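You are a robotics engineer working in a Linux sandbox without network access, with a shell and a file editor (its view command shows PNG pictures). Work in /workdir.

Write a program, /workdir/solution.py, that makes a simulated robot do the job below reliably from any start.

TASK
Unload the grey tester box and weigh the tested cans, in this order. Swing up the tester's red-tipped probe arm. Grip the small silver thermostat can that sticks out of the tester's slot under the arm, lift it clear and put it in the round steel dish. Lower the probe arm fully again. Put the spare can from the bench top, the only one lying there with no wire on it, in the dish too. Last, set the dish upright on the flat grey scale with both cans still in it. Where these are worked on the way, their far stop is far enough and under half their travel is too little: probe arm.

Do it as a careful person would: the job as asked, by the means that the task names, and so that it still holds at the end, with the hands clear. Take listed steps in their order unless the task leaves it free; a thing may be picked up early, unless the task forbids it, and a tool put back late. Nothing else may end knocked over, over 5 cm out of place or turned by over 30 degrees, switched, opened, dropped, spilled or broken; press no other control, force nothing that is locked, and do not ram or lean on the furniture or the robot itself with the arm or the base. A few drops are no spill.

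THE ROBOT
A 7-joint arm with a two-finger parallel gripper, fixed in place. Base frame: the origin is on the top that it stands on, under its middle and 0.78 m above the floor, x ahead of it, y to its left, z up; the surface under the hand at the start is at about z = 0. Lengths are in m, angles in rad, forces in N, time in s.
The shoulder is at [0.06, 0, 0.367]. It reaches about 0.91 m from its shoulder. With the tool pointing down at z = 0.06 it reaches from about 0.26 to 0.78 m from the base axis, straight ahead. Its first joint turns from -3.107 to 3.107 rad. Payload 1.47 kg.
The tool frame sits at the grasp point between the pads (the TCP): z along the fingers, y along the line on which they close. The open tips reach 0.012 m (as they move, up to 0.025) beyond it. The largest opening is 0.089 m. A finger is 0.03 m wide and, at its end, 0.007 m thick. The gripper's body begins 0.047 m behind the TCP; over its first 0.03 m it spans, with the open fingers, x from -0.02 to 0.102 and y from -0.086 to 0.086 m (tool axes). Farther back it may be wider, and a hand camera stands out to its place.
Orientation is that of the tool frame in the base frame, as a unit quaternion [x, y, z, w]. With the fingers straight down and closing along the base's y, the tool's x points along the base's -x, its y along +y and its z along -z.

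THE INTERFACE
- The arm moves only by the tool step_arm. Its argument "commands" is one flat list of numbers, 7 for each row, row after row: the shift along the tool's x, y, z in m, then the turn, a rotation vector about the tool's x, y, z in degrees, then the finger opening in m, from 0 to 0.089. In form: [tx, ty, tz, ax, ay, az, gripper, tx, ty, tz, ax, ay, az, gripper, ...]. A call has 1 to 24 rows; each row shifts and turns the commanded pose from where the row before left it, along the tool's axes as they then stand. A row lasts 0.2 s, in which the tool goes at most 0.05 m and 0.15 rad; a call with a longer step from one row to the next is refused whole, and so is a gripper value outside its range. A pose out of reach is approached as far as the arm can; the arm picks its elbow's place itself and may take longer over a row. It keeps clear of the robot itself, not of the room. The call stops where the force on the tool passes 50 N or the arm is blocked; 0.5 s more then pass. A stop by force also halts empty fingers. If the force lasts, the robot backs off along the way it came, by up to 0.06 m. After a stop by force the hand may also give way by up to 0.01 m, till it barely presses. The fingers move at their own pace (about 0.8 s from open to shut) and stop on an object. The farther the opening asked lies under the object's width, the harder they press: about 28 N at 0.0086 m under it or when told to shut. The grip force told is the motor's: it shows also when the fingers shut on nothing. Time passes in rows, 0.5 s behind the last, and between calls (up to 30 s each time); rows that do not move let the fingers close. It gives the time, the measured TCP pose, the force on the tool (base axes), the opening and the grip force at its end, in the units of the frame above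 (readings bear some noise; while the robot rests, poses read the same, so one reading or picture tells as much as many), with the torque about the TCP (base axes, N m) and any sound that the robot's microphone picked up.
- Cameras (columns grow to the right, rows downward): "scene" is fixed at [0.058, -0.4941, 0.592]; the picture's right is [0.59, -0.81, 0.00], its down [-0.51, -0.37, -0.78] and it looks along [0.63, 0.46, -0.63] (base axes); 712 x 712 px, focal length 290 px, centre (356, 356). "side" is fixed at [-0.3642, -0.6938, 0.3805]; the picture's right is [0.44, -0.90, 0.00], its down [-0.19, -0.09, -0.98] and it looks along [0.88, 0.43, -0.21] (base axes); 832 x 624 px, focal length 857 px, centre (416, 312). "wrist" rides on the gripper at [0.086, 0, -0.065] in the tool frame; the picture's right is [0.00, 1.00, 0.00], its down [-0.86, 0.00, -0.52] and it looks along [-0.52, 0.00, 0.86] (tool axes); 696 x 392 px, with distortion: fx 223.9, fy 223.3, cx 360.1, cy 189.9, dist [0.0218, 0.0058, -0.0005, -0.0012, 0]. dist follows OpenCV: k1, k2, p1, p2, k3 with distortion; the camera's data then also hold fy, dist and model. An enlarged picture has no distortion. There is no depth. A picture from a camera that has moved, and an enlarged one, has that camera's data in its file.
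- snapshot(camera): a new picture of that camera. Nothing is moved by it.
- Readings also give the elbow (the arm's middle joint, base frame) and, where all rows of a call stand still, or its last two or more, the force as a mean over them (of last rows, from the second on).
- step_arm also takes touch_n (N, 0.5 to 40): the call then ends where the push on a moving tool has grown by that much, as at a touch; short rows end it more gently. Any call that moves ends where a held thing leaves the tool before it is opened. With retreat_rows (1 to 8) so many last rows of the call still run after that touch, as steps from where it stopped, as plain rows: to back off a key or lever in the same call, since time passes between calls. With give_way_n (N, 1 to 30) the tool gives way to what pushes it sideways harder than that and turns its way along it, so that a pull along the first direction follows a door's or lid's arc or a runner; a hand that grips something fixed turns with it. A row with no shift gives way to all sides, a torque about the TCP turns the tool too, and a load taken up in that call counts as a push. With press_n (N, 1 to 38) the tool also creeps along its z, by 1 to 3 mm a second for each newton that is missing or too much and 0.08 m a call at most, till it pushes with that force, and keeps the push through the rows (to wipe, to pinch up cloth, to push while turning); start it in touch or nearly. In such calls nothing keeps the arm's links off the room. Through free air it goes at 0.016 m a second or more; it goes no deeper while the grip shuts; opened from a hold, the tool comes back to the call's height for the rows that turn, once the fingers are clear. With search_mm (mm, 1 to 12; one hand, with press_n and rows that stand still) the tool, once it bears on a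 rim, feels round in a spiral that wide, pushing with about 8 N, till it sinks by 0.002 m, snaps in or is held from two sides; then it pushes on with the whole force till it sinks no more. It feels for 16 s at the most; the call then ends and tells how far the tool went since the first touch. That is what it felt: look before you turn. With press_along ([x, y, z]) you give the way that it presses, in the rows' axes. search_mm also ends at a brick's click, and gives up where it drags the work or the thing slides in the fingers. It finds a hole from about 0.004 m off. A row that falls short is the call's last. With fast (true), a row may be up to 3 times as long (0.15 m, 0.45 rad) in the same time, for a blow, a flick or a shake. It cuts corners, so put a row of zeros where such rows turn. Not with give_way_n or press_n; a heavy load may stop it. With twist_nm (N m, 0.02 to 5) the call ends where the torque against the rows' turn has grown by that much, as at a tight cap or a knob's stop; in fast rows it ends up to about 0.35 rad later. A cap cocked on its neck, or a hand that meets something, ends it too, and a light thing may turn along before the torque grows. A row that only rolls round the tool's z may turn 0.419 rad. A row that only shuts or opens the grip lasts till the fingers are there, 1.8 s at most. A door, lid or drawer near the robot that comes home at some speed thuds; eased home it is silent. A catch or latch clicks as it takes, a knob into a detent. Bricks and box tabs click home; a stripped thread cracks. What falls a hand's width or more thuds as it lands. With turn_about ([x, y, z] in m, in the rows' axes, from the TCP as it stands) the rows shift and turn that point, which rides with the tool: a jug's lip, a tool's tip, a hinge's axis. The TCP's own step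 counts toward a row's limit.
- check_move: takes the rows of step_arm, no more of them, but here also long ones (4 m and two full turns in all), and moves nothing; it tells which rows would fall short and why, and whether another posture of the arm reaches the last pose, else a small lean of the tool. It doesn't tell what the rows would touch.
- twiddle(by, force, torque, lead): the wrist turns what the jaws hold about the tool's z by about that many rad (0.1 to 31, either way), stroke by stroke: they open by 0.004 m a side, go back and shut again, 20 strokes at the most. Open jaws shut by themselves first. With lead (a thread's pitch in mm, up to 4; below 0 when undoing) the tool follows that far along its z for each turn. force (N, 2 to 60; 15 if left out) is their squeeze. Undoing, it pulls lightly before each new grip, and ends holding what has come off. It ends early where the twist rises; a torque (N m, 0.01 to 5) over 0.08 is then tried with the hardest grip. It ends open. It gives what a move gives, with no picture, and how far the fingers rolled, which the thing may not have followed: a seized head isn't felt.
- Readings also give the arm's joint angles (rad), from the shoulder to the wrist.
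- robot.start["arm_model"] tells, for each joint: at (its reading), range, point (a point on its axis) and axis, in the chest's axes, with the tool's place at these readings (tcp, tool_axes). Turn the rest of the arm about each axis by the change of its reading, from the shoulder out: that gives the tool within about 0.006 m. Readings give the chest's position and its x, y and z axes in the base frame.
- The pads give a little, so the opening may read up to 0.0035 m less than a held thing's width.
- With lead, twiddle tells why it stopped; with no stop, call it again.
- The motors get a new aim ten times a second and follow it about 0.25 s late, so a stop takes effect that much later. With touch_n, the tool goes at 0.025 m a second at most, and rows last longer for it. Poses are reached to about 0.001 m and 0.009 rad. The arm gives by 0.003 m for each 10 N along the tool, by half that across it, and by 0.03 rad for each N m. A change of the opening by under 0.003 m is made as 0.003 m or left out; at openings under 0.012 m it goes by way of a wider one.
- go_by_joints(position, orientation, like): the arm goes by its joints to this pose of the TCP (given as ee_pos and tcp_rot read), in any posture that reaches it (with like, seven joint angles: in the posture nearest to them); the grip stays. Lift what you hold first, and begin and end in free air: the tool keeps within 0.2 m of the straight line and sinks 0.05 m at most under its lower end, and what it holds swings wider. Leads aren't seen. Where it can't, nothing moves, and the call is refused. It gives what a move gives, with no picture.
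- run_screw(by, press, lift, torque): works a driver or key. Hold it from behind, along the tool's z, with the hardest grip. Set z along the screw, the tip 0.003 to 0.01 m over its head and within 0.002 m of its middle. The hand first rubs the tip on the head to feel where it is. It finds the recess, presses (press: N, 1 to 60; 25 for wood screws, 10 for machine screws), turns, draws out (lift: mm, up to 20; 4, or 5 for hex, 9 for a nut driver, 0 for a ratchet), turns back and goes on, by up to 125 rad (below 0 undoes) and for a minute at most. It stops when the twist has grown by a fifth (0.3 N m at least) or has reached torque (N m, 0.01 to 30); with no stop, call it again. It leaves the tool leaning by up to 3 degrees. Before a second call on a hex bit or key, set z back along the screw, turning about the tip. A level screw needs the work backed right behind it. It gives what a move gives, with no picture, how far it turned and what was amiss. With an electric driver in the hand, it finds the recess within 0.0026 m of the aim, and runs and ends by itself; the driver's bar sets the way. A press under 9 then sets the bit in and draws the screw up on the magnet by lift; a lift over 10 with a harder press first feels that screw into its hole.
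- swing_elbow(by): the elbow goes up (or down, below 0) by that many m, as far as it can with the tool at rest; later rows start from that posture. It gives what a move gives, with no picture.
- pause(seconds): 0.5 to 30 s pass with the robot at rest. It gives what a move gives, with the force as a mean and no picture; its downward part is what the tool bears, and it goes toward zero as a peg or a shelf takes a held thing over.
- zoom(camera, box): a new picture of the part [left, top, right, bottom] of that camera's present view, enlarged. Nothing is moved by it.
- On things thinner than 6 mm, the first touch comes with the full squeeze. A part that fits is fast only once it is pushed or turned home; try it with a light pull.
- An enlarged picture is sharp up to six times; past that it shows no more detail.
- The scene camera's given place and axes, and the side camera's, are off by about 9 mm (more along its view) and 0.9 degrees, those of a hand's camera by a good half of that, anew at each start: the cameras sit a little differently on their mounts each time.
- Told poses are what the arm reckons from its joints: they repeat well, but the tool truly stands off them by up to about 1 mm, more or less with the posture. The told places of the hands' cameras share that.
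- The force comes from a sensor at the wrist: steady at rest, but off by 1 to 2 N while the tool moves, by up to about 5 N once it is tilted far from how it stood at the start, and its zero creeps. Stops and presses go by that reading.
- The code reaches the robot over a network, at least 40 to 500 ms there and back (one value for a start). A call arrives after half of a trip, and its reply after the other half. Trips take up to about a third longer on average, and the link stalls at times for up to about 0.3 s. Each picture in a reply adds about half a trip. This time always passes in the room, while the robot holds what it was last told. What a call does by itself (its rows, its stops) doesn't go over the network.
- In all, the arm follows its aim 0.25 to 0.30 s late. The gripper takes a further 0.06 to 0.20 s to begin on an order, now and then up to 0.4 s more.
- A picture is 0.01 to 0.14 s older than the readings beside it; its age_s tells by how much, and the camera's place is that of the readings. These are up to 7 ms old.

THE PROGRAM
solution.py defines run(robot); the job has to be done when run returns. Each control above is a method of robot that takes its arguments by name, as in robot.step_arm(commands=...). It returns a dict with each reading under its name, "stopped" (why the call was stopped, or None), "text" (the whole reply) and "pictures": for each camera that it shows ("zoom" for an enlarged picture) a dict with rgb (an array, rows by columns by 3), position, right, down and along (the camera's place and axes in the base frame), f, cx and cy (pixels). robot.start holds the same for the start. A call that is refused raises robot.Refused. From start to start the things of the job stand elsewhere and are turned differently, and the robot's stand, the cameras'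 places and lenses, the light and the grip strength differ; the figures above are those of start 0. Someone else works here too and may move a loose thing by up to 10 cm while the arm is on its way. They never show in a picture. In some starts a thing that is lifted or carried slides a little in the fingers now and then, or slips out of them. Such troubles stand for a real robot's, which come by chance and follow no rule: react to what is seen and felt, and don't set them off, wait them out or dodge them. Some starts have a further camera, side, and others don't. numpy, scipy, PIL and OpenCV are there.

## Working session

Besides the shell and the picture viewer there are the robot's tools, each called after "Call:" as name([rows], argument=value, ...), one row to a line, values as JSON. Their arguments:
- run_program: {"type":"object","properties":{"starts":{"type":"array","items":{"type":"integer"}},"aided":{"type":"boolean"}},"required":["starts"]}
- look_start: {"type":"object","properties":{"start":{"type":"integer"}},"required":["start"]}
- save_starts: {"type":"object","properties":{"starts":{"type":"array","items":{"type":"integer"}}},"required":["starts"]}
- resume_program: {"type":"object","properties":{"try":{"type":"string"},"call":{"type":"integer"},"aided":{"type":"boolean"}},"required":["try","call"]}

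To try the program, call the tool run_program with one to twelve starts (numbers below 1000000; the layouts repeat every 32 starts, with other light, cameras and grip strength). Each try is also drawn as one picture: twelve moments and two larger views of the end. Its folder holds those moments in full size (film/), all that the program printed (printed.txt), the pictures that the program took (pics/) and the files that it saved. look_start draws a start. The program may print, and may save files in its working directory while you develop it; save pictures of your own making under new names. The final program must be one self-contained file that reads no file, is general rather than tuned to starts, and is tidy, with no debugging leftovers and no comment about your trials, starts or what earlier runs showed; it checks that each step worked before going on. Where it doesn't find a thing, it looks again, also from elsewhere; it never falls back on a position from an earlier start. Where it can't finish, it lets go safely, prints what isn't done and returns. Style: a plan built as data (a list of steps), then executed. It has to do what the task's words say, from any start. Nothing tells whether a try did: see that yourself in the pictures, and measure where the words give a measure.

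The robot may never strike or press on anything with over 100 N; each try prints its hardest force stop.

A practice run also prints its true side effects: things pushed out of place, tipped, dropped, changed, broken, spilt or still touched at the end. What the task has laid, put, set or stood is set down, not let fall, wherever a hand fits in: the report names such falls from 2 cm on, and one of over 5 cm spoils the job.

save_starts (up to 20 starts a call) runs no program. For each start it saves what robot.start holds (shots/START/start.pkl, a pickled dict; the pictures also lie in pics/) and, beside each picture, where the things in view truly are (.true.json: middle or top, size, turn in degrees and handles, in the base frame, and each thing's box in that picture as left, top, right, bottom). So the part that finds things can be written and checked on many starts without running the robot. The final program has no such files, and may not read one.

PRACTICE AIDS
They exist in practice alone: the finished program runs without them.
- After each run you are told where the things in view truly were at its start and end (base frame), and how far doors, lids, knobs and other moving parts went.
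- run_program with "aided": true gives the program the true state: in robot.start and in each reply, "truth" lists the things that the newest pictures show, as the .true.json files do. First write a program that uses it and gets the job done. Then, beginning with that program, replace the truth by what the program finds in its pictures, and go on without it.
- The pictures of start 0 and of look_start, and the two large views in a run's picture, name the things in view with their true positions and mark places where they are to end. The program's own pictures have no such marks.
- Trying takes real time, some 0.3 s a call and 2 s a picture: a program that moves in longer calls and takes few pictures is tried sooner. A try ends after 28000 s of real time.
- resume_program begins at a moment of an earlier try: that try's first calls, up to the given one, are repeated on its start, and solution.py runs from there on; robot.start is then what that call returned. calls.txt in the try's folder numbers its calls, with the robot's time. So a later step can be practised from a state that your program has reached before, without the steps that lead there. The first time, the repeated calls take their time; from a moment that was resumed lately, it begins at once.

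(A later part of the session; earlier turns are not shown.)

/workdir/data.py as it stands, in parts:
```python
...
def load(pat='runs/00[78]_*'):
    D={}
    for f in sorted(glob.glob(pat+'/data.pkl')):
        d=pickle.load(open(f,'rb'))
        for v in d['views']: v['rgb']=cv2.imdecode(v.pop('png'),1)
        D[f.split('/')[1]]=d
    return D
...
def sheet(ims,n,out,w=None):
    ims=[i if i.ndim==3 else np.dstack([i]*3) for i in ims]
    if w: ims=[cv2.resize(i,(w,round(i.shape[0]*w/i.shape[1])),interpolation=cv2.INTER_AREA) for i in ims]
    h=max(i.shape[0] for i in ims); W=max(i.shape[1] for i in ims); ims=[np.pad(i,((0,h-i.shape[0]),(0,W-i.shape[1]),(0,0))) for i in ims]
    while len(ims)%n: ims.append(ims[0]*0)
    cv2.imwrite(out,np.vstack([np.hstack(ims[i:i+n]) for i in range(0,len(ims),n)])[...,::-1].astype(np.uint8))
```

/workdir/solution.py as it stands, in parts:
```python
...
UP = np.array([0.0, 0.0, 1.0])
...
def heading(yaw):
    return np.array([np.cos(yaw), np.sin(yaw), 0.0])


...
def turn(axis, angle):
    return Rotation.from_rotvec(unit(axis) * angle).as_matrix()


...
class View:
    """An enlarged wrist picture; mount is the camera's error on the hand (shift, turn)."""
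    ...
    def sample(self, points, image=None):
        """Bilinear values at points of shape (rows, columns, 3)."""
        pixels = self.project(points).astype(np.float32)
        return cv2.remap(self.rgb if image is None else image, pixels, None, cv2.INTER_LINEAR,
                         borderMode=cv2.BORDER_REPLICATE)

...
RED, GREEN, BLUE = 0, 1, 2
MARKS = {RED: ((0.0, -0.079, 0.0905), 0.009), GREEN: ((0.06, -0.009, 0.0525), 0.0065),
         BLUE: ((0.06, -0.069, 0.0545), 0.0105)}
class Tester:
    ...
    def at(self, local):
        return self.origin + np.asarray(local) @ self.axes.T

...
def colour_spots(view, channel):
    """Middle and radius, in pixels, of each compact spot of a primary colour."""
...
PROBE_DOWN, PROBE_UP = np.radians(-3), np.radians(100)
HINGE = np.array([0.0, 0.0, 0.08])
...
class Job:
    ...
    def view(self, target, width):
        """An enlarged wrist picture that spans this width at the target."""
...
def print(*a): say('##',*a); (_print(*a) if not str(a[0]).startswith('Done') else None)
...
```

```bash
cd /workdir && cat src/60_job.py; cat devtail.py; cat rs.py
```

```text
# ---------------------------------------------------------------- the job

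PROBE_DOWN, PROBE_UP = np.radians(-3), np.radians(100)
HINGE = np.array([0.0, 0.0, 0.08])
SLOT = np.array([-0.01, -0.044, 0.0505])  # tester frame; z is the tester's top
DISH_FLOOR, DISH_LEAN = 0.014, np.radians(24)

# Boxes in the tester frame: its body, slot, posts, key and switch; the cabinet, bins and lamp beside it.
TESTER_BLOCKS = [
    ((-0.04, -0.104, 0), (0.132, 0.015, 0.05)), ((0.008, -0.066, 0), (0.013, -0.021, 0.056)),
    ((-0.013, -0.066, 0), (0.013, -0.049, 0.056)), ((-0.013, -0.039, 0), (0.013, -0.021, 0.056)),
    ((-0.014, -0.007, 0), (0.014, 0.007, 0.088)), ((0.049, -0.088, 0), (0.115, -0.05, 0.066)),
    ((-0.15, 0.135, 0), (0.35, 0.35, 0.31)), ((-0.9, 0.07, 0), (-0.15, 0.35, 0.13)),
    ((-0.89, -0.08, 0), (-0.69, 0.33, 0.47))]
# Boxes of the level probe arm, about its hinge: bar, knob and pins.
PROBE_BLOCKS = [((-0.006, -0.088, -0.004), (0.006, 0.004, 0.005)), ((-0.009, -0.088, 0), (0.009, -0.069, 0.026)),
                ((-0.002, -0.054, -0.02), (0.002, -0.034, 0))]
# The robot's own plate and pedestal.
STAND_BLOCKS = [((-0.25, -0.132, 0.065), (0.137, 0.217, 0.1)), ((-0.25, -0.1, 0), (0.1, 0.1, 0.1))]
UNSEEN = Block((-2, -2, -1), (2, 2, 0.47))  # the bench and all on it, until the tester is found
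BENCH = (np.array([0.5, 0.0, 0.0]), 0.75)  # where to search: middle and half width


def block_round(thing):
    length, width, height = thing.shape.size
    return Block((-length / 2, -width / 2, 0), (length / 2, width / 2, height), thing.place, turn(UP, thing.yaw))


def can_grasps(can):
    """Ways to take a can across its width, best first: each with the can's axes and its own lean."""
    length, _, height = can.shape.size
    face = grid(np.linspace(-length / 2, length / 2, 16), [0], np.linspace(0, height, 10))
    grasps = []
    for flip, lean, tilt, shift, rise in grid((0, np.pi), np.radians([0, 15, -15, 30, -30, 45, -45]),
                                              np.radians([0, 10, -10, 20, -20]),
                                              np.arange(-0.016, 0.0161, 0.004), (0.002, 0.005, 0.008)):
        square = turn(heading(np.pi / 2), -lean) @ DOWN
        drop = 0.015 * abs(np.sin(lean)) + (can.shape.size[1] / 2 + 0.014) * abs(np.sin(tilt))
        tip = np.array([shift, 0, rise + drop])
        on_pad = (face - tip) @ square
        cover = np.mean((np.abs(on_pad[:, 0]) < 0.015) & (on_pad[:, 2] < 0))
        if cover > 0.15:
            spin = turn(UP, can.yaw + flip)
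            pose = tips_at(can.place + spin @ tip, spin @ turn(heading(0), tilt) @ square)
            upright = tips_at(can.place + spin @ tip, spin @ square)
            cost = -min(cover, 0.7) + 0.25 * abs(lean) + 0.8 * abs(tilt) + 3 * abs(shift) + 4 * rise
            grasps.append((cost + 0.08 * abs(to_polar(pose)[5]), pose, upright))
    return [grasp[1:] for grasp in sorted(grasps, key=lambda grasp: grasp[0])]


def rim_grasp(foot, yaw, flip):
    """The pose that pinches the dish's wall on the side yaw, fingers along the wall's slope."""
    out = heading(yaw)
    axes = axes_from(-UP * np.cos(DISH_LEAN) - out * np.sin(DISH_LEAN), flip * np.cross(UP, out))
    return tips_at(foot + 0.0725 * out + 0.041 * UP + 0.024 * axes[:, 2], axes)


def gazing(eye, target):
    """The pose that puts the camera at eye, with target in the part of its view above the fingers."""
    axes = axes_from(target - eye, level(eye)) @ axes_from(GAZE, heading(0)).T
    return Pose(eye - axes @ CAMERA, axes)


class Job:
    """The steps of the job and what has been seen so far."""

    def __init__(self, robot):
        self.robot, self.hand = robot, Hand(robot)
        self.mount = np.zeros(6)
        self.tester = self.dish = self.scale = self.pan = self.lost_at = None
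        self.probe = PROBE_DOWN
        self.on_bench, self.in_dish, self.cans_taken = [], [], 0

    # -- getting about

    def furniture(self):
        stand = [Block(*corners) for corners in STAND_BLOCKS]
        if self.tester is None:
            return stand + [UNSEEN]
        return stand + [Block(*corners, self.tester.origin, self.tester.axes) for corners in TESTER_BLOCKS]

    def obstacles(self, dish=True):
        things = self.furniture()
        if self.tester:
            swung = turn(self.tester.side, -self.probe) @ self.tester.axes
            things += [Block(*corners, self.tester.at(HINGE), swung) for corners in PROBE_BLOCKS]
        if self.scale:
            things.append(block_round(self.scale))
        if self.dish and dish:
            things += [DishWall(self.dish.place), *map(block_round, self.in_dish)]
        return things

    def approach(self, choices, clear=lambda poses: True):
        """Go to the first pose of the first choice (a list of poses) that is clear and in reach."""
        hand, tries = self.hand, 0
        for index, poses in enumerate(choices):
            if tries < 20 and all(map(hand.model.at_ease, poses)) and clear(poses):
                tries += 1
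                if hand.cross_to(poses[0], self.obstacles()) and hand.can_reach(poses):
                    hand.move(poses[0], 0.04)
                    return index
        raise OutOfReach("no clear pose is in reach")

    # -- looking

    def view(self, target, width):
        """An enlarged wrist picture that spans this width at the target."""
        lens = self.robot.start["pictures"]["wrist"]
        place, axes = self.hand.pose()
        local = ((target - place) @ axes - CAMERA) @ CAMERA_AXES
        size = np.array(lens["rgb"].shape[1::-1])
        half = size / size[0] * np.clip(width / 2 * lens["f"] / local[2], 60, 205)
        middle = np.clip((lens["cx"], lens["cy"]) + lens["f"] * local[:2] / local[2], half, size - half)
        box = [int(value) for value in (*(middle - half), *(middle + half))]
        return View(self.robot.zoom(camera="wrist", box=box)["pictures"]["zoom"], self.mount)

    def look_from(self, eyes, target, width):
        """A view of the target from the first of these places that the camera can get to."""
        if self.hand.load is None:
            self.hand.opening = OPEN
        self.approach([[gazing(eye, target)] for eye in eyes])
        return self.view(target, width)

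    def look(self, target, height, width, aside=0.0):
        """A view from this height, as nearly from above the target as the arm can."""
        over = level(target) + aside * unit(np.cross(UP, target))
        rings = ((0.42, 0.8, 0), (0.46, 0.74, 0), (0.5, 0.68, 0.06), (0.5, 0.6, 0.15), (0.5, 0.6, 0.3))
        return self.look_from([unit(over) * np.clip(span(over), nearest, farthest) + (height + rise) * UP
                               for nearest, farthest, rise in rings], target, width)

    def look_twice(self, target, height, width):
        return [self.look(target, height, width, aside) for aside in (-0.035, 0.035)]

    def scan(self, back, height):
        """Overlapping views along the bench, on the line this far back of the tester's hinge."""
        base = self.tester.local(np.zeros(3))[0]
        sides = np.linspace(0.1, base + 0.26, max(2, int(np.ceil((-0.16 - base) / 0.17)) + 1))
        targets = [self.tester.at((side, back, 0)) for side in sides]
        return [self.look(target, height, 1.0) for target in targets if abs(bearing(target)) < 1.4]

    def searches(self, near):
        """Ever wider sets of fresh views, starting about the place where a thing was."""
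        if near is not None:
            yield self.look_twice(level(near), 0.4, 0.75)
        for back, height in ((-0.25, 0.42), (-0.1, 0.45), (-0.38, 0.38), (-0.2, 0.55)):
            yield self.scan(back, height)

    def foot_under(self, point):
        """Where a can that fell from this point would come to rest."""
        if self.dish and span(point - self.dish.place) < 0.065:
            return level(point, self.dish.place[2] + DISH_FLOOR)
        if Block(*TESTER_BLOCKS[0]).distance(level(self.tester.local(point), 0.02)[None]) < 0:
            return level(point, SLOT[2])
        if self.scale and block_round(self.scale).distance(level(point, 0.009)[None]) < 0:
            return level(point, SCALE.height)
        return level(point)

    def weigh_up(self, thing):
        """Lower the score of a find on the bench whose edges may well be the furniture's."""
        room = min(block.distance(level(thing.place, 0.005)[None]) for block in self.furniture())
        doubtful = thing.place[2] < 0.01 and room < min(thing.shape.size[:2]) / 2 + 0.008
        return thing._replace(score=thing.score - 0.25 * doubtful - 0.25 * (doubtful and room < 0))

    def guesses(self, views, shapes, levels=(BENCH,), count=2):
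        """Likely places of a thing anywhere in these views, best first."""
        return distinct([self.weigh_up(refine([view], guess, 2 * shape.step)) for view in views for shape in shapes
                         for centre, half in levels for guess in sweep(view, shape, centre, half, count)])

    def bare_cans(self, views, dropped=False):
        """What look like cans in these views, first those with no wire."""
        levels = [BENCH]
        if dropped:
            levels.append((self.tester.at((0.045, -0.045, SLOT[2])), 0.1))
            levels += [(self.scale.place + SCALE.height * UP, 0.14)] if self.scale else []
        cans = [can for can in self.guesses(views, CANS if dropped else CANS[:1], levels, 12)
                if can.score > 0.55 and abs(self.foot_under(can.place)[2] - can.place[2]) < 0.002]
        return sorted(cans, key=lambda can: wire_strength(views, can) > 0.12)

    def inspect_cans(self, foot, half):
        """The cans with no wire that a close look finds about this place, best first."""
        views = self.look_twice(foot + 0.01 * UP, foot[2] + 0.27, 0.2)
        cans = distinct([self.weigh_up(refine(views, guess, 0.002)) for view in views for shape in CANS
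                         for guess in sweep(view, shape, foot, half, 4)])
        return [can for can in cans if can.score > 0.67 and (foot[2] > 0 or wire_strength(views, can) < 0.15)]

    def find_can(self, near, others=()):
        """A can with no wire that is none of these others; the search begins at near."""
        def is_new(can):
            apart = not self.dish or span(can.place - self.dish.place) > 0.06
            return apart and all(span(can.place - other.place) > 0.012 for other in others)

        def places():
            if near is not None:
                yield self.foot_under(near), 0.04
            tried = []
            for number, views in enumerate(self.searches(near)):
                cans = filter(is_new, self.bare_cans(views, self.lost_at is not None or number > 1))
                for can in [can for can in cans if sum(span(can.place - old) < 0.008 for old in tried) < 2][:4]:
                    tried.append(can.place)
                    yield can.place, 0.015

        for foot, half in places():
            for can in filter(is_new, self.inspect_cans(foot, half)):
                return can
        raise Trouble("no can without a wire was found")

    def inspect_dish(self, place):
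        """See the dish and the cans in it closely; False if it is not near this place."""
        levels = [0.0, SCALE.height] if self.scale and span(place - self.scale.place) < 0.2 else [0.0]
        for _ in range(2):
            views = self.look_twice(level(place, 0.04), 0.3, 0.4)
            fits = [best_fit(views, DISH, level(place, z), 0.11) for z in levels]
            dish = max(filter(None, fits), key=lambda fit: fit.score, default=None)
            if dish is None or dish.score < 0.35:
                return False
            if span(dish.place - place) < 0.025:
                break
            place = dish.place
        if dish.score < 0.6:
            return False
        self.dish = dish
        self.count_cans(views)
        return True

    def count_cans(self, views):
        """Note the cans in the dish; its floor is a mirror, on which they show only from some sides."""
        floor, guesses = self.dish.place + DISH_FLOOR * UP, []
        for aside in (None, -0.1, 0.1, -0.05, 0.05):
            fresh = views if aside is None else [self.look(floor, 0.27, 0.2, aside)]
            views = views if aside is None else views + fresh
            guesses += [guess for view in fresh for shape in CANS for guess in sweep(view, shape, floor, 0.055, 5)
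                        if span(guess.place - floor) < 0.055]
            self.in_dish = []
            for can in distinct([refine_apart(views, guess) for guess in guesses]):
                mirrored = any(span(can.place - other.place) < 0.018 for other in self.in_dish)
                if can.score > (0.75 if mirrored else 0.62):
                    self.in_dish.append(can)
            if len(self.in_dish) >= self.cans_taken:
                return

    def inspect_scale(self, place):
        views = self.look_twice(level(place, SCALE.height), 0.38, 0.65)
        scale = best_fit(views, SCALE, level(place), 0.11)
        if scale is None or scale.score < 0.55:
            return False
        self.pan, button = scale_pan(views, scale)
        self.scale = scale
        return button > 0.15

    def find_large(self, name, shape, known, inspect):
        if known and inspect(known.place):
            return
        for views in self.searches(known and known.place):
            for guess in self.guesses(views, [shape])[:3]:
                if inspect(guess.place):
                    return
        raise Trouble(f"the {name} was not found")

    def find_dish(self):
        self.find_large("dish", DISH, self.dish, self.inspect_dish)

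    def find_scale(self):
        self.find_large("scale", SCALE, self.scale, self.inspect_scale)

    def knob(self, angle):
        return self.tester.at(HINGE) + turn(self.tester.side, PROBE_DOWN - angle) @ self.tester.axes @ (
            np.array(MARKS[RED][0]) - HINGE)

    def see_probe(self):
        """Measure the probe arm's angle from where its red knob shows."""
        angles = np.radians(np.arange(-8, 110, 0.5))
        arc = np.array([self.knob(angle) for angle in angles])
        target = self.tester.at((0, -0.03, 0.11))
        eyes = [self.tester.at((side, back, z)) for z in (0.33, 0.41)
                for side, back in ((-0.16, -0.06), (0.14, -0.08), (-0.1, -0.17), (0.08, -0.17))]
        for first in range(4):
            view = self.look_from(eyes[first:], target, 0.32)
            scale = view.scale_at(target)
            for pixel, size in colour_spots(view, RED):
                miss = np.linalg.norm(view.project(arc) - pixel, axis=1) / scale
                if miss.min() < 0.005 and 0.007 < size / scale < 0.019:
                    self.probe = angles[miss.argmin()]
                    return
        raise Trouble("the probe arm's red tip was not seen")

    # -- the steps

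    def find_tester(self):
        """Look over the bench from high up, then calibrate the camera on the tester."""
< truncated lines 290-363 >
..., obstacles = hand.skin(), self.obstacles()
        grasps = can_grasps(can)
        for margin in (0.0025, 0.0005):
            try:
                chosen = self.approach(
                    [[backed(pose, 0.07), pose, shifted(pose, 0.035 * UP)] for pose, _ in grasps],
                    lambda poses: clearance([*poses, backed(poses[1], 0.012), backed(poses[1], 0.035)],
                                            skin, obstacles) > margin - 0.001)
                break
            except OutOfReach:
                if margin < 0.001:
                    raise
        seen = refine([self.view(can.place + 0.01 * UP, 0.13)], can)
        if seen.score < 0.5:
            raise Trouble("the can is no longer where it was seen")
        grasp, upright = (shifted(pose, seen.place - can.place) for pose in grasps[chosen])
        hand.move(backed(grasp, 0.028))
        short = hand.feel(grasp, 4)
        if short < 0.005:
            hand.take(0)
        if short >= 0.005 or not width - 0.0045 < hand.width() < width + 0.003:
            hand.grip(width + 0.014)
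            hand.move(backed(grasp, 0.07))
            raise Trouble("the fingers missed the can")
        upright = backed(upright, short)
        body = box_skin((-length / 2, -width / 2, 0), (length / 2, width / 2, height), 0.005)
        hand.load = (seen.place + body @ turn(UP, seen.yaw).T - upright.place) @ upright.axes
        lifted = shifted(hand.aim, 0.035 * UP)
        in_slot = span(can.place - self.tester.at(SLOT)) < 0.012
        hand.send([lifted], 0.0006 if in_slot else 0.006)  # a tight seat lets go only under a slow pull
        hand.move(backed(lifted, 0.03))
        return shifted(upright, -seen.place)

    def lay_in_dish(self, hold):
        """Set the held can down on the dish's floor, clear of the wall and of any other can."""
        hand = self.hand
        release = hand.width() + 0.011
        for attempt in range(4):
            floor = self.dish.place + DISH_FLOOR * UP
            skin, obstacles = hand.skin(release), self.obstacles()
            spots = []
            for angle, offset, yaw in grid(np.arange(-np.pi, np.pi, np.pi / 6), (0.018, 0.028),
                                           np.arange(0, 2 * np.pi, np.pi / 4)):
                spot = floor + offset * heading(yaw)
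                pose = turned(shifted(hold, spot), spot, angle)
                room = clearance([pose, shifted(pose, 0.015 * UP)], skin, obstacles)
                cost = -min(room, 0.012) * 100 + 0.1 * abs(angle) + 0.15 * abs(to_polar(pose)[5]) + 10 * offset
                spots += [(cost, pose)] if room > 0.002 else []
            poses = [pose for _, pose in sorted(spots, key=lambda spot: spot[0])]
            pose = poses[self.approach([[shifted(pose, 0.047 * UP), pose] for pose in poses])]
            seen = refine([self.view(floor + 0.027 * UP, 0.3)], self.dish)
            if seen.score > 0.35:
                pose = shifted(pose, seen.place - self.dish.place)
                hand.move(shifted(pose, 0.04 * UP))
                above = hand.feel(shifted(pose, -0.008 * UP), 3) - 0.008
                if -0.007 < above < 0.013 + 0.003 * attempt:
                    hand.let_go(release)
                    hand.move(shifted(hand.aim, 0.07 * UP))
                    return
                hand.move(shifted(pose, 0.07 * UP))
            self.find_dish()
        raise Trouble("the can found no place on the dish's floor")

    def put_can(self, count, origin, others=()):
        """Fetch a can from origin, or from where it was lost, so that the dish holds count cans."""
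        self.find_dish()
        if self.cans_taken < count or len(self.in_dish) < count:
            can = self.find_can(origin if self.lost_at is None else self.lost_at, others)
            try:
                self.lay_in_dish(self.pick_can(can))
            except Slipped:
                self.cans_taken, self.lost_at = count, self.hand.pose().place
                raise
            self.cans_taken, self.lost_at = count, self.dish.place
            self.find_dish()
        if len(self.in_dish) < count:
            raise Trouble("the can is not seen in the dish")
        self.lost_at = None

    def unload_tester(self):
        self.put_can(1, self.tester.at(SLOT), self.on_bench)

    def add_spare(self):
        self.put_can(2, self.on_bench[0].place if self.on_bench else None)

    def dish_is_on_pan(self):
        return span(self.dish.place - self.pan) < 0.02 and self.dish.place[2] > 0.01

    def weigh_dish(self):
        """Carry the dish level by its rim and set it on the middle of the scale's pan."""
        hand = self.hand
        self.find_scale()
        self.find_dish()
        if not self.dish_is_on_pan():
            self.carry_dish()
            self.find_scale()
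            self.dish = self.dish._replace(place=self.pan)
            self.find_dish()
        if not self.dish_is_on_pan():
            raise Trouble("the dish is not on the middle of the scale")
        if len(self.in_dish) < 2:
            raise Trouble("both cans are not seen in the dish")

    def carry_dish(self):
        hand, foot = self.hand, self.dish.place
        hand.opening = 0.03
        skin = hand.skin()
        others = self.obstacles(dish=False)
        cans = list(map(block_round, self.in_dish))
        rim = np.array([radius * heading(yaw) + z * UP for yaw in np.arange(0, 2 * np.pi, 0.15)
                        for radius, z in ((0.075, 0.04), (0.058, 0.0))])
        plans = []
        for yaw, flip, spin in grid(np.arange(0, 2 * np.pi, np.pi / 12), (-1, 1), np.radians(np.arange(-120, 121, 15))):
            grasp = rim_grasp(foot, yaw, flip)
            end = turned(shifted(grasp, self.pan - foot), self.pan, spin)
            if hand.model.at_ease(grasp) and hand.model.at_ease(end):
                rolls = to_polar(grasp)[5], to_polar(end)[5]
                if abs(rolls[0] - rolls[1]) < 2.4:
                    plans.append((abs(spin) + 0.3 * max(map(abs, rolls)), grasp, spin))
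        choices = []
        for _, grasp, spin in sorted(plans, key=lambda plan: plan[0])[:150]:
            body = np.concatenate([skin, (foot + rim - grasp.place) @ grasp.axes])
            for height in (0.05, 0.085, 0.13):
                feet = np.linspace(level(foot, height), level(self.pan, height), 7)
                way = [turned(shifted(grasp, at - foot), at, angle) for at, angle in zip(feet, np.linspace(0, spin, 7))]
                if clearance(way, body, others) > 0.008:
                    end = shifted(way[-1], (self.pan[2] - height) * UP)
                    choices.append([backed(grasp, 0.07), grasp, *way, end, backed(end, 0.07)])
                    break
        chosen = self.approach(choices, lambda poses: clearance(poses[:2], skin, others + cans) > 0.006
                               and clearance(poses[-2:], skin, others) > 0.008)
        _, grasp, *way, end, _ = choices[chosen]
        seen = refine([self.view(foot + 0.04 * UP, 0.3)], self.dish)
        if seen.score < 0.35:
            raise Trouble("the dish is no longer where it was seen")
        grasp = shifted(grasp, seen.place - foot)
        hand.move(backed(grasp, 0.034))
        short = hand.feel(grasp, 4)
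        if short < 0.006:
            hand.take(0)
        if short >= 0.006 or not 0.002 < hand.width() < 0.012:
            hand.grip(0.03)
            hand.move(backed(grasp, 0.07))
            raise Trouble("the fingers missed the dish's rim")
        hand.load = (foot + rim - grasp.place) @ grasp.axes
        hand.send(way[:1], 0.008)
        hand.send(way[1:], 0.02, 0.07)
        hand.feel(shifted(end, -0.004 * UP), 8)
        hand.let_go(0.026)
        self.dish, self.in_dish = self.dish._replace(place=self.pan), []
        hand.move(backed(hand.aim, 0.07), step=0.015)

    def stand_clear(self):
        """Set down whatever is held, open the fingers and rise."""
        hand = self.hand
        if hand.load is not None:
            lowest = (hand.aim.place + hand.load @ hand.aim.axes.T)[:, 2].min()
            hand.feel(shifted(hand.aim, -(lowest + 0.005) * UP), 5, 0.005)
            hand.let_go(hand.width() + 0.012)
        elif hand.opening < 0.02:
            hand.grip(0.03)
        if hand.aim.place[2] < 0.2:
            hand.send([backed(hand.aim, 0.08)], 0.02)


Step = namedtuple("Step", "what action arguments tries")

PLAN = [
    Step("find the tester", Job.find_tester, (), 2),
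    Step("look over the bench", Job.survey_bench, (), 2),
    Step("swing up the probe arm", Job.swing_probe, (PROBE_UP,), 4),
    Step("put the tester's can in the dish", Job.unload_tester, (), 6),
    Step("lower the probe arm", Job.swing_probe, (PROBE_DOWN,), 4),
    Step("put the spare can in the dish", Job.add_spare, (), 6),
    Step("set the dish on the scale", Job.weigh_dish, (), 6),
    Step("move the hand clear", Job.stand_clear, (), 1),
]


def attempt(job, step):
    """Try a step until its own checks pass; False if they never do."""
    for _ in range(step.tries):
        try:
            step.action(job, *step.arguments)
            return True
        except (Trouble, job.robot.Refused) as trouble:
            print(f"{step.what}: {trouble}")
        try:
            job.stand_clear()
        except (Trouble, job.robot.Refused) as trouble:
            print(f"letting go: {trouble}")
    return False


def run(robot):
    job = Job(robot)
    for index, step in enumerate(PLAN):
        if not attempt(job, step):
            print("Not done: " + "; ".join(left.what for left in PLAN[index:-1]))
            return
        print(f"Done: {step.what}")


# ---- development wrapper (never in the final file)
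import pickle, time, sys
_run=run; LOG=[]; OUT=[]; TRUTH={}
def say(*a): OUT.append(' '.join(str(x) for x in a))
_print=print
def print(*a): say('##',*a); (_print(*a) if not str(a[0]).startswith('Done') else None)
def mm(v): return np.round(np.asarray(v)*1000,1).tolist()
def who(n=2):
    f=sys._getframe(n); names=[]
    while f and len(names)<5:
        if f.f_code.co_name not in ('wrapped','call','<listcomp>','<genexpr>','send','attempt','run','<module>','_run_code','_run_module_as_main'): names.append(f.f_code.co_name)
        f=f.f_back
    return names
class Spy:
    def __init__(s,r): s.r=r; s.start=r.start; s.Refused=r.Refused; s.n=0; s.truth=r.start.get('truth',[])
    def __getattr__(s,name):
        def call(**kw):
            w=who()
            try: rep=getattr(s.r,name)(**kw)
            except s.Refused as e: say(s.n,'REFUSED',name,w,str(e)[:200]); raise
            s.n+=1
            if name=='zoom':
                z=dict(rep['pictures']['zoom']); z['png']=cv2.imencode('.png',z.pop('rgb'))[1]; z['tag']='calib' if 'calibrate_on' in w else ' '.join(w); z['n']=s.n; z['truth']=rep.get('truth',[]); LOG.append(z); s.truth=z['truth']
            elif name=='check_move':
                if 'would fall short' in rep: say(s.n,'check',rep['text'][:150])
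            else:
                extra=[x[:150] for x in rep['text'].split('\n') if ':' not in x[:22] and not x.startswith(('joints allow','stopped in'))]
                if name=='go_by_joints' and np.abs(np.array(kw['like'])-rep['joint angles']).max()>0.15: say(s.n,'POSTURE',np.round(kw['like'],2).tolist(),rep['joint angles'])
                if rep['elbow'][2]<0.45: say(s.n,'ELBOW',rep['elbow'])
                if not {'approach','cross_to'}&set(w) or extra or rep['stopped']:
                    say(s.n,f"t{rep['time']}",'/'.join(w[:3]),mm(rep['ee_pos']),'F',rep['force'],'T',rep['wrist_torque'],'g',rep['opening'],(rep['stopped'] or '')[:70],extra or '')
            return rep
        return call
def near(job,name,p):
    ts=[t for t in job.robot.truth if t['name']==name]
    if not ts: return ''
    t=min(ts,key=lambda t:span(np.array(t['centre'])-p)); return f"true {t['centre']} {t.get('yaw')} tilt {t.get('tilt')} err {span(np.array(t['centre'])-p)*1000:.1f}"
def fs(f): return f"{mm(f.place)} {np.degrees(f.yaw):.0f} h{f.shape.height} s{f.score:.2f}" if f else None
def spy(name,show):
    old=getattr(Job,name)
    def wrapped(job,*a,**k):
        r=old(job,*a,**k); say('  >',job.robot.n,name,show(job,r)); return r
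    setattr(Job,name,wrapped)
spy('calibrate_on',lambda j,r:(r,mm(j.mount),j.tester and (mm(j.tester.origin),round(np.degrees(j.tester.yaw),2))))
_sb=PLAN[1].action
def survey(j): _sb(j); say('  > survey',fs(j.scale),fs(j.dish))
PLAN[1]=PLAN[1]._replace(action=survey)
spy('see_probe',lambda j,r:(round(np.degrees(j.probe),1),[t['now'] for t in j.robot.truth if t['name']=='probe arm']))
spy('inspect_cans',lambda j,r:([fs(c) for c in r],near(j,'thermostat can',r[0].place) if r else None))
spy('count_cans',lambda j,r:[fs(c) for c in j.in_dish])
spy('bare_cans',lambda j,r:[fs(c) for c in r[:5]])
spy('inspect_dish',lambda j,r:(r,fs(j.dish),j.dish and near(j,'steel parts dish',j.dish.place)))
spy('inspect_scale',lambda j,r:(r,fs(j.scale),j.scale and near(j,'counting scale',j.scale.place)))
_approach=Job.approach
def approach(job,choices,*a):
    i=_approach(job,choices,*a); w=who()
    if w[0] not in ('look','look_from','calibrate_on','see_probe'): say('  > approach',w[0],i,'lean/roll',np.degrees(to_polar(choices[i][0])[3:]).round().tolist(),'q',np.round(job.hand.reading['joint angles'],1).tolist())
    return i
Job.approach=approach
_refine=refine
def refine(views,guess,*a):
    r=_refine(views,guess,*a); w=who()
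    if w[0] in ('pick_can','lay_in_dish','carry_dish'): say('  > last look',w[0],mm(r.place-guess.place),round(r.score,2))
    return r
def run(robot):
    t0=time.process_time()
    try: _run(Spy(robot))
    finally:
        say('cpu',time.process_time()-t0)
        open('log.txt','w').write('\n'.join(OUT).replace(', ',',')+'\n')
        pickle.dump({'views':LOG,'truth':robot.start.get('truth',[])},open('data.pkl','wb'))
"""rs.py NNN : short summary of dev logs"""
import sys,glob,re,numpy as np
for f in sorted(glob.glob(f'runs/{sys.argv[1]}_*/log.txt'),key=lambda f:int(re.findall(r'start(\d+)',f)[0])):
    L=open(f).read().split('\n'); print('=====',f.split('/')[1],L[-2][:9]); F=[]; ex=[]
    for l in L:
        m=re.search(r'^(\d+) t\S+ (\S+) \S+ F (\[.*?\])',l)
        if m: F.append((round(float(np.linalg.norm(eval(m[3])))),int(m[1]),m[2].split('/')[-1]))
        if l.startswith('## ') and 'Done:' not in l or re.match(r'\d+ (REFUSED|check)',l) or (m and re.search(r"\['|stopped(?! in row \d+: the force on the tool changed)",l)): print('  ',l[:230])
        if 'calibrate_on' in l and 'False' in l or 'inspect_' in l and re.search('False|None',l): print('  ',l[:150])
        if 'last look' in l: ex.append(l.split()[3][:3]+l.split()[-1]+('' if np.abs(eval(l.split()[4])).max()<2.5 else l.split()[4]))
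    print('   F',sorted(F)[::-1][:3],' '.join(ex))
    print('   counts',[re.findall(r' s(\d\.\d+)',l) for l in L if 'count_cans' in l].__repr__().replace("'",'').replace(' ',''),'err',max([float(x) for l in L for x in re.findall(r'err (\d+\.\d)',l)]+[0]))
```

```bash
cd /workdir && sed -n 286,366p src/60_job.py; cat data.py vw.py; ls runs | tail -30
```

```text
    # -- the steps

    def find_tester(self):
        """Look over the bench from high up, then calibrate the camera on the tester."""
        hand = self.hand
        place, axes = hand.aim
        hand.send([Pose(level(place * max(1, 0.4 / span(place)), 0.53), axes)], 0.04)
        hand.aim = hand.pose()
        for radius, yaw in ((0.55, 0.0), (0.5, bearing(place)), (0.45, 0.3), (0.45, -0.3)):
            upright = from_polar([radius, yaw, 0.53, 0.0, -0.22, 0.0])
            if hand.swing(upright, hand.model.angles(upright), np.inf):
                break
        for radius, yaw in ((0.68, 0.1), (0.7, -0.55), (0.8, 0.4), (0.6, 0.9), (0.6, -1.1), (0.4, 0.0)):
            rough = spot_tester(self.look(radius * heading(yaw), 0.62, 1.2))
            if rough and self.calibrate_on(rough):
                return
        raise Trouble("the tester was not found")

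    def calibrate_on(self, rough):
        self.tester, views = rough, []
        for roll, distance in ((0.0, 0.27), (-1.2, 0.15), (0.0, 0.15), (1.2, 0.15)):
            target = self.tester.at((0.028, -0.05, 0.07))
            choices = []
            for lean in (0.45, 0.6, 0.25):
                axes = from_polar([1, bearing(target), 0, 0, -lean, roll]).axes
                choices.append([Pose(target - axes @ (0.03, 0, distance), axes)])
            self.approach(choices)
            views.append(self.view(target, 0.28))
            self.tester = spot_tester(views[0]) or rough
        mount, tester, misfit = calibrate(views, self.tester)
        self.mount, self.tester = (mount, tester) if misfit < 0.001 else (np.zeros(6), None)
        return self.tester is not None

    def survey_bench(self):
        """Note where the dish, the scale and the spare can are."""
        views = self.scan(-0.25, 0.42)
        self.scale = next(iter(self.guesses(views, [SCALE])), None)
        self.dish = next(iter(self.guesses(views, [DISH])), None)
        self.on_bench = self.bare_cans(views)

    def swing_probe(self, goal):
        """Take the probe arm by its red knob and lead it round its hinge to a stop."""
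        hand, tester = self.hand, self.tester
        self.see_probe()
        if abs(self.probe - goal) < np.radians(2.5):
            return
        angles = np.linspace(self.probe, goal - np.radians(4) * (goal == PROBE_DOWN), 19)
        leans = sorted(grid((-1, 1), np.radians([0, 6, -6, 12, -12, 18, -18]), np.radians([0, 12, 24, 32])),
                       key=lambda choice: 2 * abs(choice[1]) + choice[2] + 0.3 * choice[0])
        choices = []
        for flip, lean, pitch in leans:
            axes = turn(tester.side, pitch) @ turn(tester.back, -lean) @ axes_from(-UP, flip * tester.back)
            arc = [tips_at(self.knob(angle) + 0.012 * axes[:, 2], axes) for angle in angles]
            choices.append([backed(arc[0], 0.06), *arc, backed(arc[-1], 0.06)])
        hand.opening = 0.04
        skin, fixed = hand.skin(), self.furniture()
        chosen = self.approach([[*poses[:-1:6], *poses[-2:]] for poses in choices],
                               lambda poses: clearance(poses, skin, fixed) > 0.004)
        _, start, *arc, away = choices[chosen]
        if hand.feel(start, 5, 0.005) > 0.004:
            hand.move(backed(start, 0.06))
            raise Trouble("something is in the way of the knob")
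        hand.take(0.008)
        if 0.013 < hand.width() < 0.027:
            hand.send(arc, 0.008)
        hand.grip(0.036)
        hand.move(backed(hand.aim, 0.06))
        self.probe = goal
        self.see_probe()
        if abs(self.probe - goal) > np.radians(2.5 if goal == PROBE_DOWN else 6):
            raise Trouble(f"the probe arm stands at {np.degrees(self.probe):.0f} degrees")

    def pick_can(self, can):
        """Grip a can and lift it; gives the upright grasp, relative to the can's foot."""
        hand = self.hand
        length, width, height = can.shape.size
        hand.opening = width + 0.014
        skin, obstacles = hand.skin(), self.obstacles()
        grasps = can_grasps(can)
        for margin in (0.0025, 0.0005):
            try:
import pickle,glob,cv2,numpy as np
def load(pat='runs/00[78]_*'):
    D={}
    for f in sorted(glob.glob(pat+'/data.pkl')):
        d=pickle.load(open(f,'rb'))
        for v in d['views']: v['rgb']=cv2.imdecode(v.pop('png'),1)
        D[f.split('/')[1]]=d
    return D
def T(d,name): return [t for t in d['truth'] if t['name']==name]
def sheet(ims,n,out,w=None):
    ims=[i if i.ndim==3 else np.dstack([i]*3) for i in ims]
    if w: ims=[cv2.resize(i,(w,round(i.shape[0]*w/i.shape[1])),interpolation=cv2.INTER_AREA) for i in ims]
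    h=max(i.shape[0] for i in ims); W=max(i.shape[1] for i in ims); ims=[np.pad(i,((0,h-i.shape[0]),(0,W-i.shape[1]),(0,0))) for i in ims]
    while len(ims)%n: ims.append(ims[0]*0)
    cv2.imwrite(out,np.vstack([np.hstack(ims[i:i+n]) for i in range(0,len(ims),n)])[...,::-1].astype(np.uint8))
"""vw.py rundir ncol width n... : sheet of logged views by call number (or tag word)"""
import sys
from data import *
d=list(load('runs/'+sys.argv[1]).values())[0]
sel=[v for v in d['views'] if str(v['n']) in sys.argv[4:] or any(w in v['tag'].split()[:3] for w in sys.argv[4:])]
ims=[]
for v in sel:
    im=v['rgb'].copy(); cv2.putText(im,f"{v['n']} {v['tag'][:40]}",(5,18),0,0.55,(255,255,0),1); ims.append(im)
print([v['n'] for v in sel]); sheet(ims,int(sys.argv[2]),'v/a.jpg',int(sys.argv[3]))
008_start3
008_start4
009_start1
010_start1
011_start0
011_start11
011_start2
011_start4
011_start5
011_start6
012_start6
013_start0
013_start11
013_start5
013_start6
014_start11
014_start3
014_start5
014_start7
014_start8
014_start9
015_start10
015_start12
015_start13
015_start14
015_start15
015_start16
015_start17
015_start18
015_start19
```

```bash
cd /workdir && cat > t5.py <<'E'
import sys,re
from data import *
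import solution as S
D=load('runs/01[345]_*')
ims=[]
for k,d in D.items():
    vs=[v for v in d['views'] if 'see_probe' in v['tag']]
    for v in (vs[1],vs[-1]):
        tr=[t for t in v['truth'] if t['name']=='probe arm']
        if not tr: continue
        V=S.View(v,np.zeros(6))
        h=tr[0].get('handle') or tr[0].get('handles')
        if k.endswith('16') : print(tr[0])
        sp=S.colour_spots(V,0)
        p=max(sp,key=lambda s:s[1])[0].astype(int)
        im=np.pad(v['rgb'],((60,60),(60,60),(0,0)))[p[1]:p[1]+120,p[0]:p[0]+120].copy()
        cv2.putText(im,k[4:].replace('start',''),(2,12),0,0.4,(255,255,0),1)
        ims.append(im)
sheet(ims,10,'v/a.jpg',150)
E
python3 t5.py
```

```text
{'name': 'probe arm', 'centre': [0.575, 0.313, 0.132], 'handles': [[0.575, 0.328, 0.154]], 'moves': 'turns', 'axis': [-1.0, 0.0, 0.0], 'pivot': [0.575, 0.299, 0.08], 'now': 100.0, 'shut_open': [-3.0, 100.0]}
{'name': 'probe arm', 'centre': [0.575, 0.245, 0.081], 'handles': [[0.575, 0.22, 0.091]], 'moves': 'turns', 'axis': [-1.0, 0.0, 0.0], 'pivot': [0.575, 0.299, 0.08], 'now': -3.0, 'shut_open': [-3.0, 100.0]}
```

View /workdir/v/a.jpg

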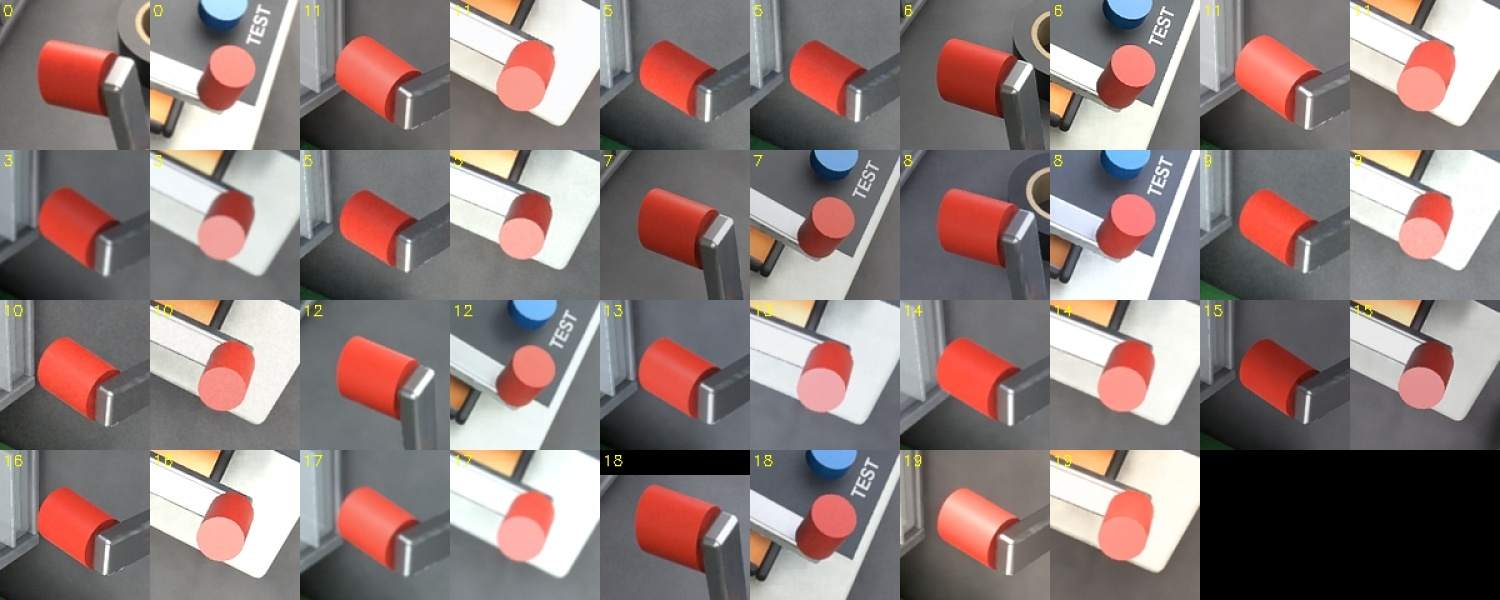

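```bash
cd /workdir && cat > t5.py <<'E'
import sys,re
from data import *
import solution as S
from solution import *
def setup(k):
    L=open(f'runs/{k}/log.txt').read()
    m=re.search(r'calibrate_on \(True,(\[.*?\]),\((\[.*?\]),(?:np.float64\()?(-?[\d.]+)',L)
    return np.array(eval(m[1]))/1000, S.Tester(*np.array(eval(m[2]))[:2]/1000,np.radians(float(m[3])))
def purity(view,channel):
    rgb = view.rgb
    rival = {RED: rgb[..., GREEN], GREEN: rgb[..., [RED, BLUE]].max(-1), BLUE: rgb[..., RED]}[channel]
    purity = (rgb[..., channel] - rival) / (rgb[..., channel] + 15)
    if channel == RED:
        copper = rgb[..., GREEN] - rgb[..., BLUE] > 0.22 * (rgb[..., RED] - rgb[..., BLUE])
        purity[copper] = 0
    return purity
if __name__=='__main__':
  D=load('runs/01[0-5]_*')
  body=np.array([MARKS[RED][0]+0.009*heading(y)+z*UP for y in np.arange(0,2*np.pi,np.pi/12) for z in np.linspace(-0.01,0.01,6)])-HINGE
  for k,d in D.items():
    mount,tester=setup(k); out=[]
    for v in [v for v in d['views'] if 'see_probe' in v['tag']]:
        tr=[t['now'] for t in v['truth'] if t['name']=='probe arm']
        V=S.View(v,mount)
        angles=np.radians(np.arange(-10,110,0.5))
        pts=np.array([tester.at(HINGE+body@turn((1,0,0),PROBE_DOWN-a).T) for a in angles])
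        red=np.clip((purity(V,RED)-0.06)/0.14,0,1).astype(np.float32)
        sc=V.sample(pts,red).mean(1)
        top=sc>sc.max()-0.05
        out.append(f"{tr[0] if tr else None}:{np.degrees(angles[sc.argmax()]):.1f}/{np.degrees(angles[top].mean()):.1f}({sc.max():.2f})")
    print(k,*out)
E
python3 t5.py
```

```text
010_start1 -3.0:-4.5/-4.0(0.93) 100.0:101.5/101.9(0.81) 100.0:101.5/101.3(0.82) -3.0:-4.5/-4.5(0.94)
011_start0 -3.0:-1.0/-2.0(0.88) 100.0:99.5/100.8(0.86) 100.0:99.5/100.5(0.86) -3.0:-2.0/-2.2(0.89)
011_start11
011_start2 -3.0:-4.5/-4.0(0.96) 100.0:101.5/101.2(0.81) 100.0:101.5/101.7(0.82) -3.0:-5.0/-4.0(0.95)
011_start4 -3.0:-4.0/-3.5(0.93) 100.0:102.0/102.8(0.81) 100.0:102.0/101.8(0.83) -3.0:-1.5/-2.8(0.89)Traceback (most recent call last):
  File "/workdir/t5.py", line 21, in <module>
    mount,tester=setup(k); out=[]
                 ~~~~~^^^
  File "/workdir/t5.py", line 8, in setup
    return np.array(eval(m[1]))/1000, S.Tester(*np.array(eval(m[2]))[:2]/1000,np.radians(float(m[3])))
                         ~^^^
TypeError: 'NoneType' object is not subscriptable
```

```bash
cd /workdir && sed -i "s/  for k,d in D.items():/  for k,d in D.items():\n    if 'calibrate_on (True' not in open(f'runs\/{k}\/log.txt').read(): continue/" t5.py && python3 t5.py
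```

```text
010_start1 -3.0:-4.5/-4.0(0.93) 100.0:101.5/101.9(0.81) 100.0:101.5/101.3(0.82) -3.0:-4.5/-4.5(0.94)
011_start0 -3.0:-1.0/-2.0(0.88) 100.0:99.5/100.8(0.86) 100.0:99.5/100.5(0.86) -3.0:-2.0/-2.2(0.89)
011_start11
011_start2 -3.0:-4.5/-4.0(0.96) 100.0:101.5/101.2(0.81) 100.0:101.5/101.7(0.82) -3.0:-5.0/-4.0(0.95)
011_start4 -3.0:-4.0/-3.5(0.93) 100.0:102.0/102.8(0.81) 100.0:102.0/101.8(0.83) -3.0:-1.5/-2.8(0.89)
011_start6 -3.0:-4.5/-4.2(0.94) 100.0:102.0/102.2(0.81) 100.0:101.5/101.8(0.79) -3.0:-5.0/-4.0(0.94)
013_start0 -3.0:-1.0/-1.7(0.88) 100.0:102.0/100.5(0.86) 100.0:99.5/100.5(0.87) -3.0:-1.5/-2.0(0.87)
013_start11 -3.0:-4.0/-3.7(0.91) 100.0:101.5/100.5(0.86) 100.0:101.5/100.2(0.87) -3.0:-4.0/-3.7(0.90)
013_start5 -3.0:-4.0/-3.5(0.79) 100.0:102.0/100.8(0.85)
013_start6 -3.0:-4.5/-3.5(0.92) 100.0:102.0/100.9(0.84) 100.0:102.0/102.5(0.81) -3.0:-2.0/-3.5(0.89)
014_start11 -3.0:-4.0/-4.2(0.91) 100.0:101.5/100.7(0.86) 100.0:101.5/100.5(0.86) -3.0:-4.0/-3.7(0.91)
014_start3 -3.0:-3.0/-3.0(0.80) 100.0:101.5/100.0(0.86) 100.0:98.5/99.7(0.87) -3.0:-2.5/-2.5(0.80)
014_start5 -3.0:-3.5/-3.3(0.79) 100.0:101.5/100.2(0.86) 100.0:101.5/100.8(0.85) -3.0:-4.0/-3.2(0.80)
014_start7 -3.0:-2.0/-2.8(0.87) 100.0:102.0/100.5(0.85) 100.0:102.0/100.9(0.84) -3.0:-2.0/-3.2(0.89)
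014_start8 -3.0:-4.5/-3.8(0.92) 100.0:101.5/100.5(0.86) 100.0:101.5/100.7(0.85) -3.0:-4.5/-3.5(0.91)
014_start9 -3.0:-4.0/-3.7(0.87) 100.0:98.5/99.7(0.89) 100.0:99.0/99.5(0.89) -3.0:-3.5/-3.2(0.85)
015_start10 -3.0:-4.0/-3.7(0.87) 100.0:101.5/102.0(0.84) 100.0:102.0/101.8(0.85) -3.0:-4.0/-4.0(0.90)
015_start12 -3.0:-4.0/-3.7(0.93) 100.0:101.0/101.0(0.79) 100.0:101.5/101.5(0.81) -3.0:-4.0/-4.0(0.94)
015_start13 -3.0:-4.0/-3.5(0.85) 100.0:101.5/100.8(0.85) 100.0:102.0/100.8(0.85) -3.0:-4.5/-3.7(0.86)
015_start14 -3.0:-3.5/-3.0(0.83) 100.0:98.5/100.0(0.87) 100.0:99.0/100.0(0.88) -3.0:-3.5/-3.2(0.88)
015_start15 -3.0:-3.5/-3.5(0.85) 100.0:98.5/99.7(0.86) 100.0:101.5/100.0(0.86) -3.0:-3.5/-3.2(0.85)
015_start16 -3.0:-4.0/-3.2(0.83) 100.0:99.0/100.0(0.86) 100.0:98.5/99.7(0.86) -3.0:-3.5/-3.5(0.80) -3.0:-3.5/-3.2(0.83) -3.0:-3.5/-3.5(0.82) -3.0:-3.5/-3.7(0.85)
015_start17 -3.0:-3.5/-3.0(0.84) 100.0:102.0/101.2(0.86) 100.0:101.5/100.5(0.86) -3.0:-3.5/-3.2(0.86)
015_start18 -3.0:-4.0/-3.2(0.93) 100.0:102.0/100.5(0.85) 100.0:102.0/101.5(0.84) -3.0:-4.5/-3.5(0.93)
015_start19 -3.0:-2.0/-2.2(0.85) 100.0:98.0/98.8(0.84) 100.0:98.5/99.0(0.87) -3.0:-2.0/-2.2(0.87)
```

```bash
cd /workdir && cat > t6.py <<'E'
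import sys,re
from data import *
D=load('runs/01[45]_*')
ims=[]
for k,d in D.items():
    L=open(f'runs/{k}/log.txt').read()
    sc=re.findall(r'last look (?:lay_in_dish|carry_dish) (\S+) (\S+)',L)
    vs=[v for v in d['views'] if v['tag'].split()[1] in('lay_in_dish','carry_dish')]
    for v,s in zip(vs,sc):
        im=v['rgb'].copy(); cv2.putText(im,k[4:]+' '+s[1],(5,38),0,1.4,(255,255,0),3); ims.append((float(s[1]),im))
ims.sort(key=lambda x:x[0]); print([i[0] for i in ims]); print(ims[0][1].shape)
sheet([i[1] for i in ims[:12]],4,'v/a.jpg',380)
E
python3 t6.py
```

```text
Traceback (most recent call last):
  File "/workdir/t6.py", line 8, in <module>
    vs=[v for v in d['views'] if v['tag'].split()[1] in('lay_in_dish','carry_dish')]
                                 ~~~~~~~~~~~~~~~~^^^
IndexError: list index out of range
```

View /workdir/v/a.jpg

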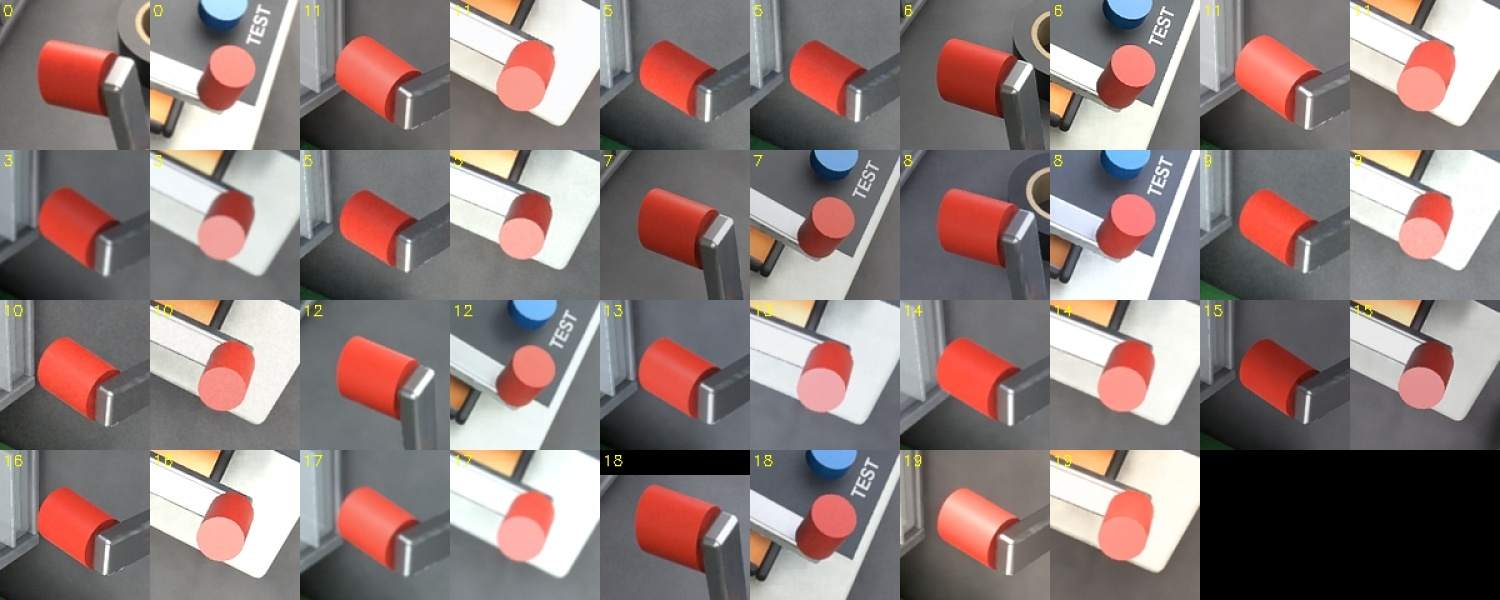

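```bash
cd /workdir && sed -i "s/v\['tag'\].split()\[1\] in/(v['tag']+' x').split()[1] in/" t6.py && python3 t6.py
```

```text
[0.39, 0.43, 0.46, 0.49, 0.51, 0.52, 0.56, 0.57, 0.58, 0.6, 0.6, 0.61, 0.62, 0.63, 0.63, 0.64, 0.64, 0.65, 0.65, 0.65, 0.65, 0.66, 0.67, 0.67, 0.67, 0.68, 0.68, 0.69, 0.69, 0.69, 0.69, 0.7, 0.7, 0.7, 0.71, 0.71, 0.71, 0.72, 0.72, 0.73, 0.73, 0.75, 0.78, 0.79, 0.79]
(390, 696, 3)
```

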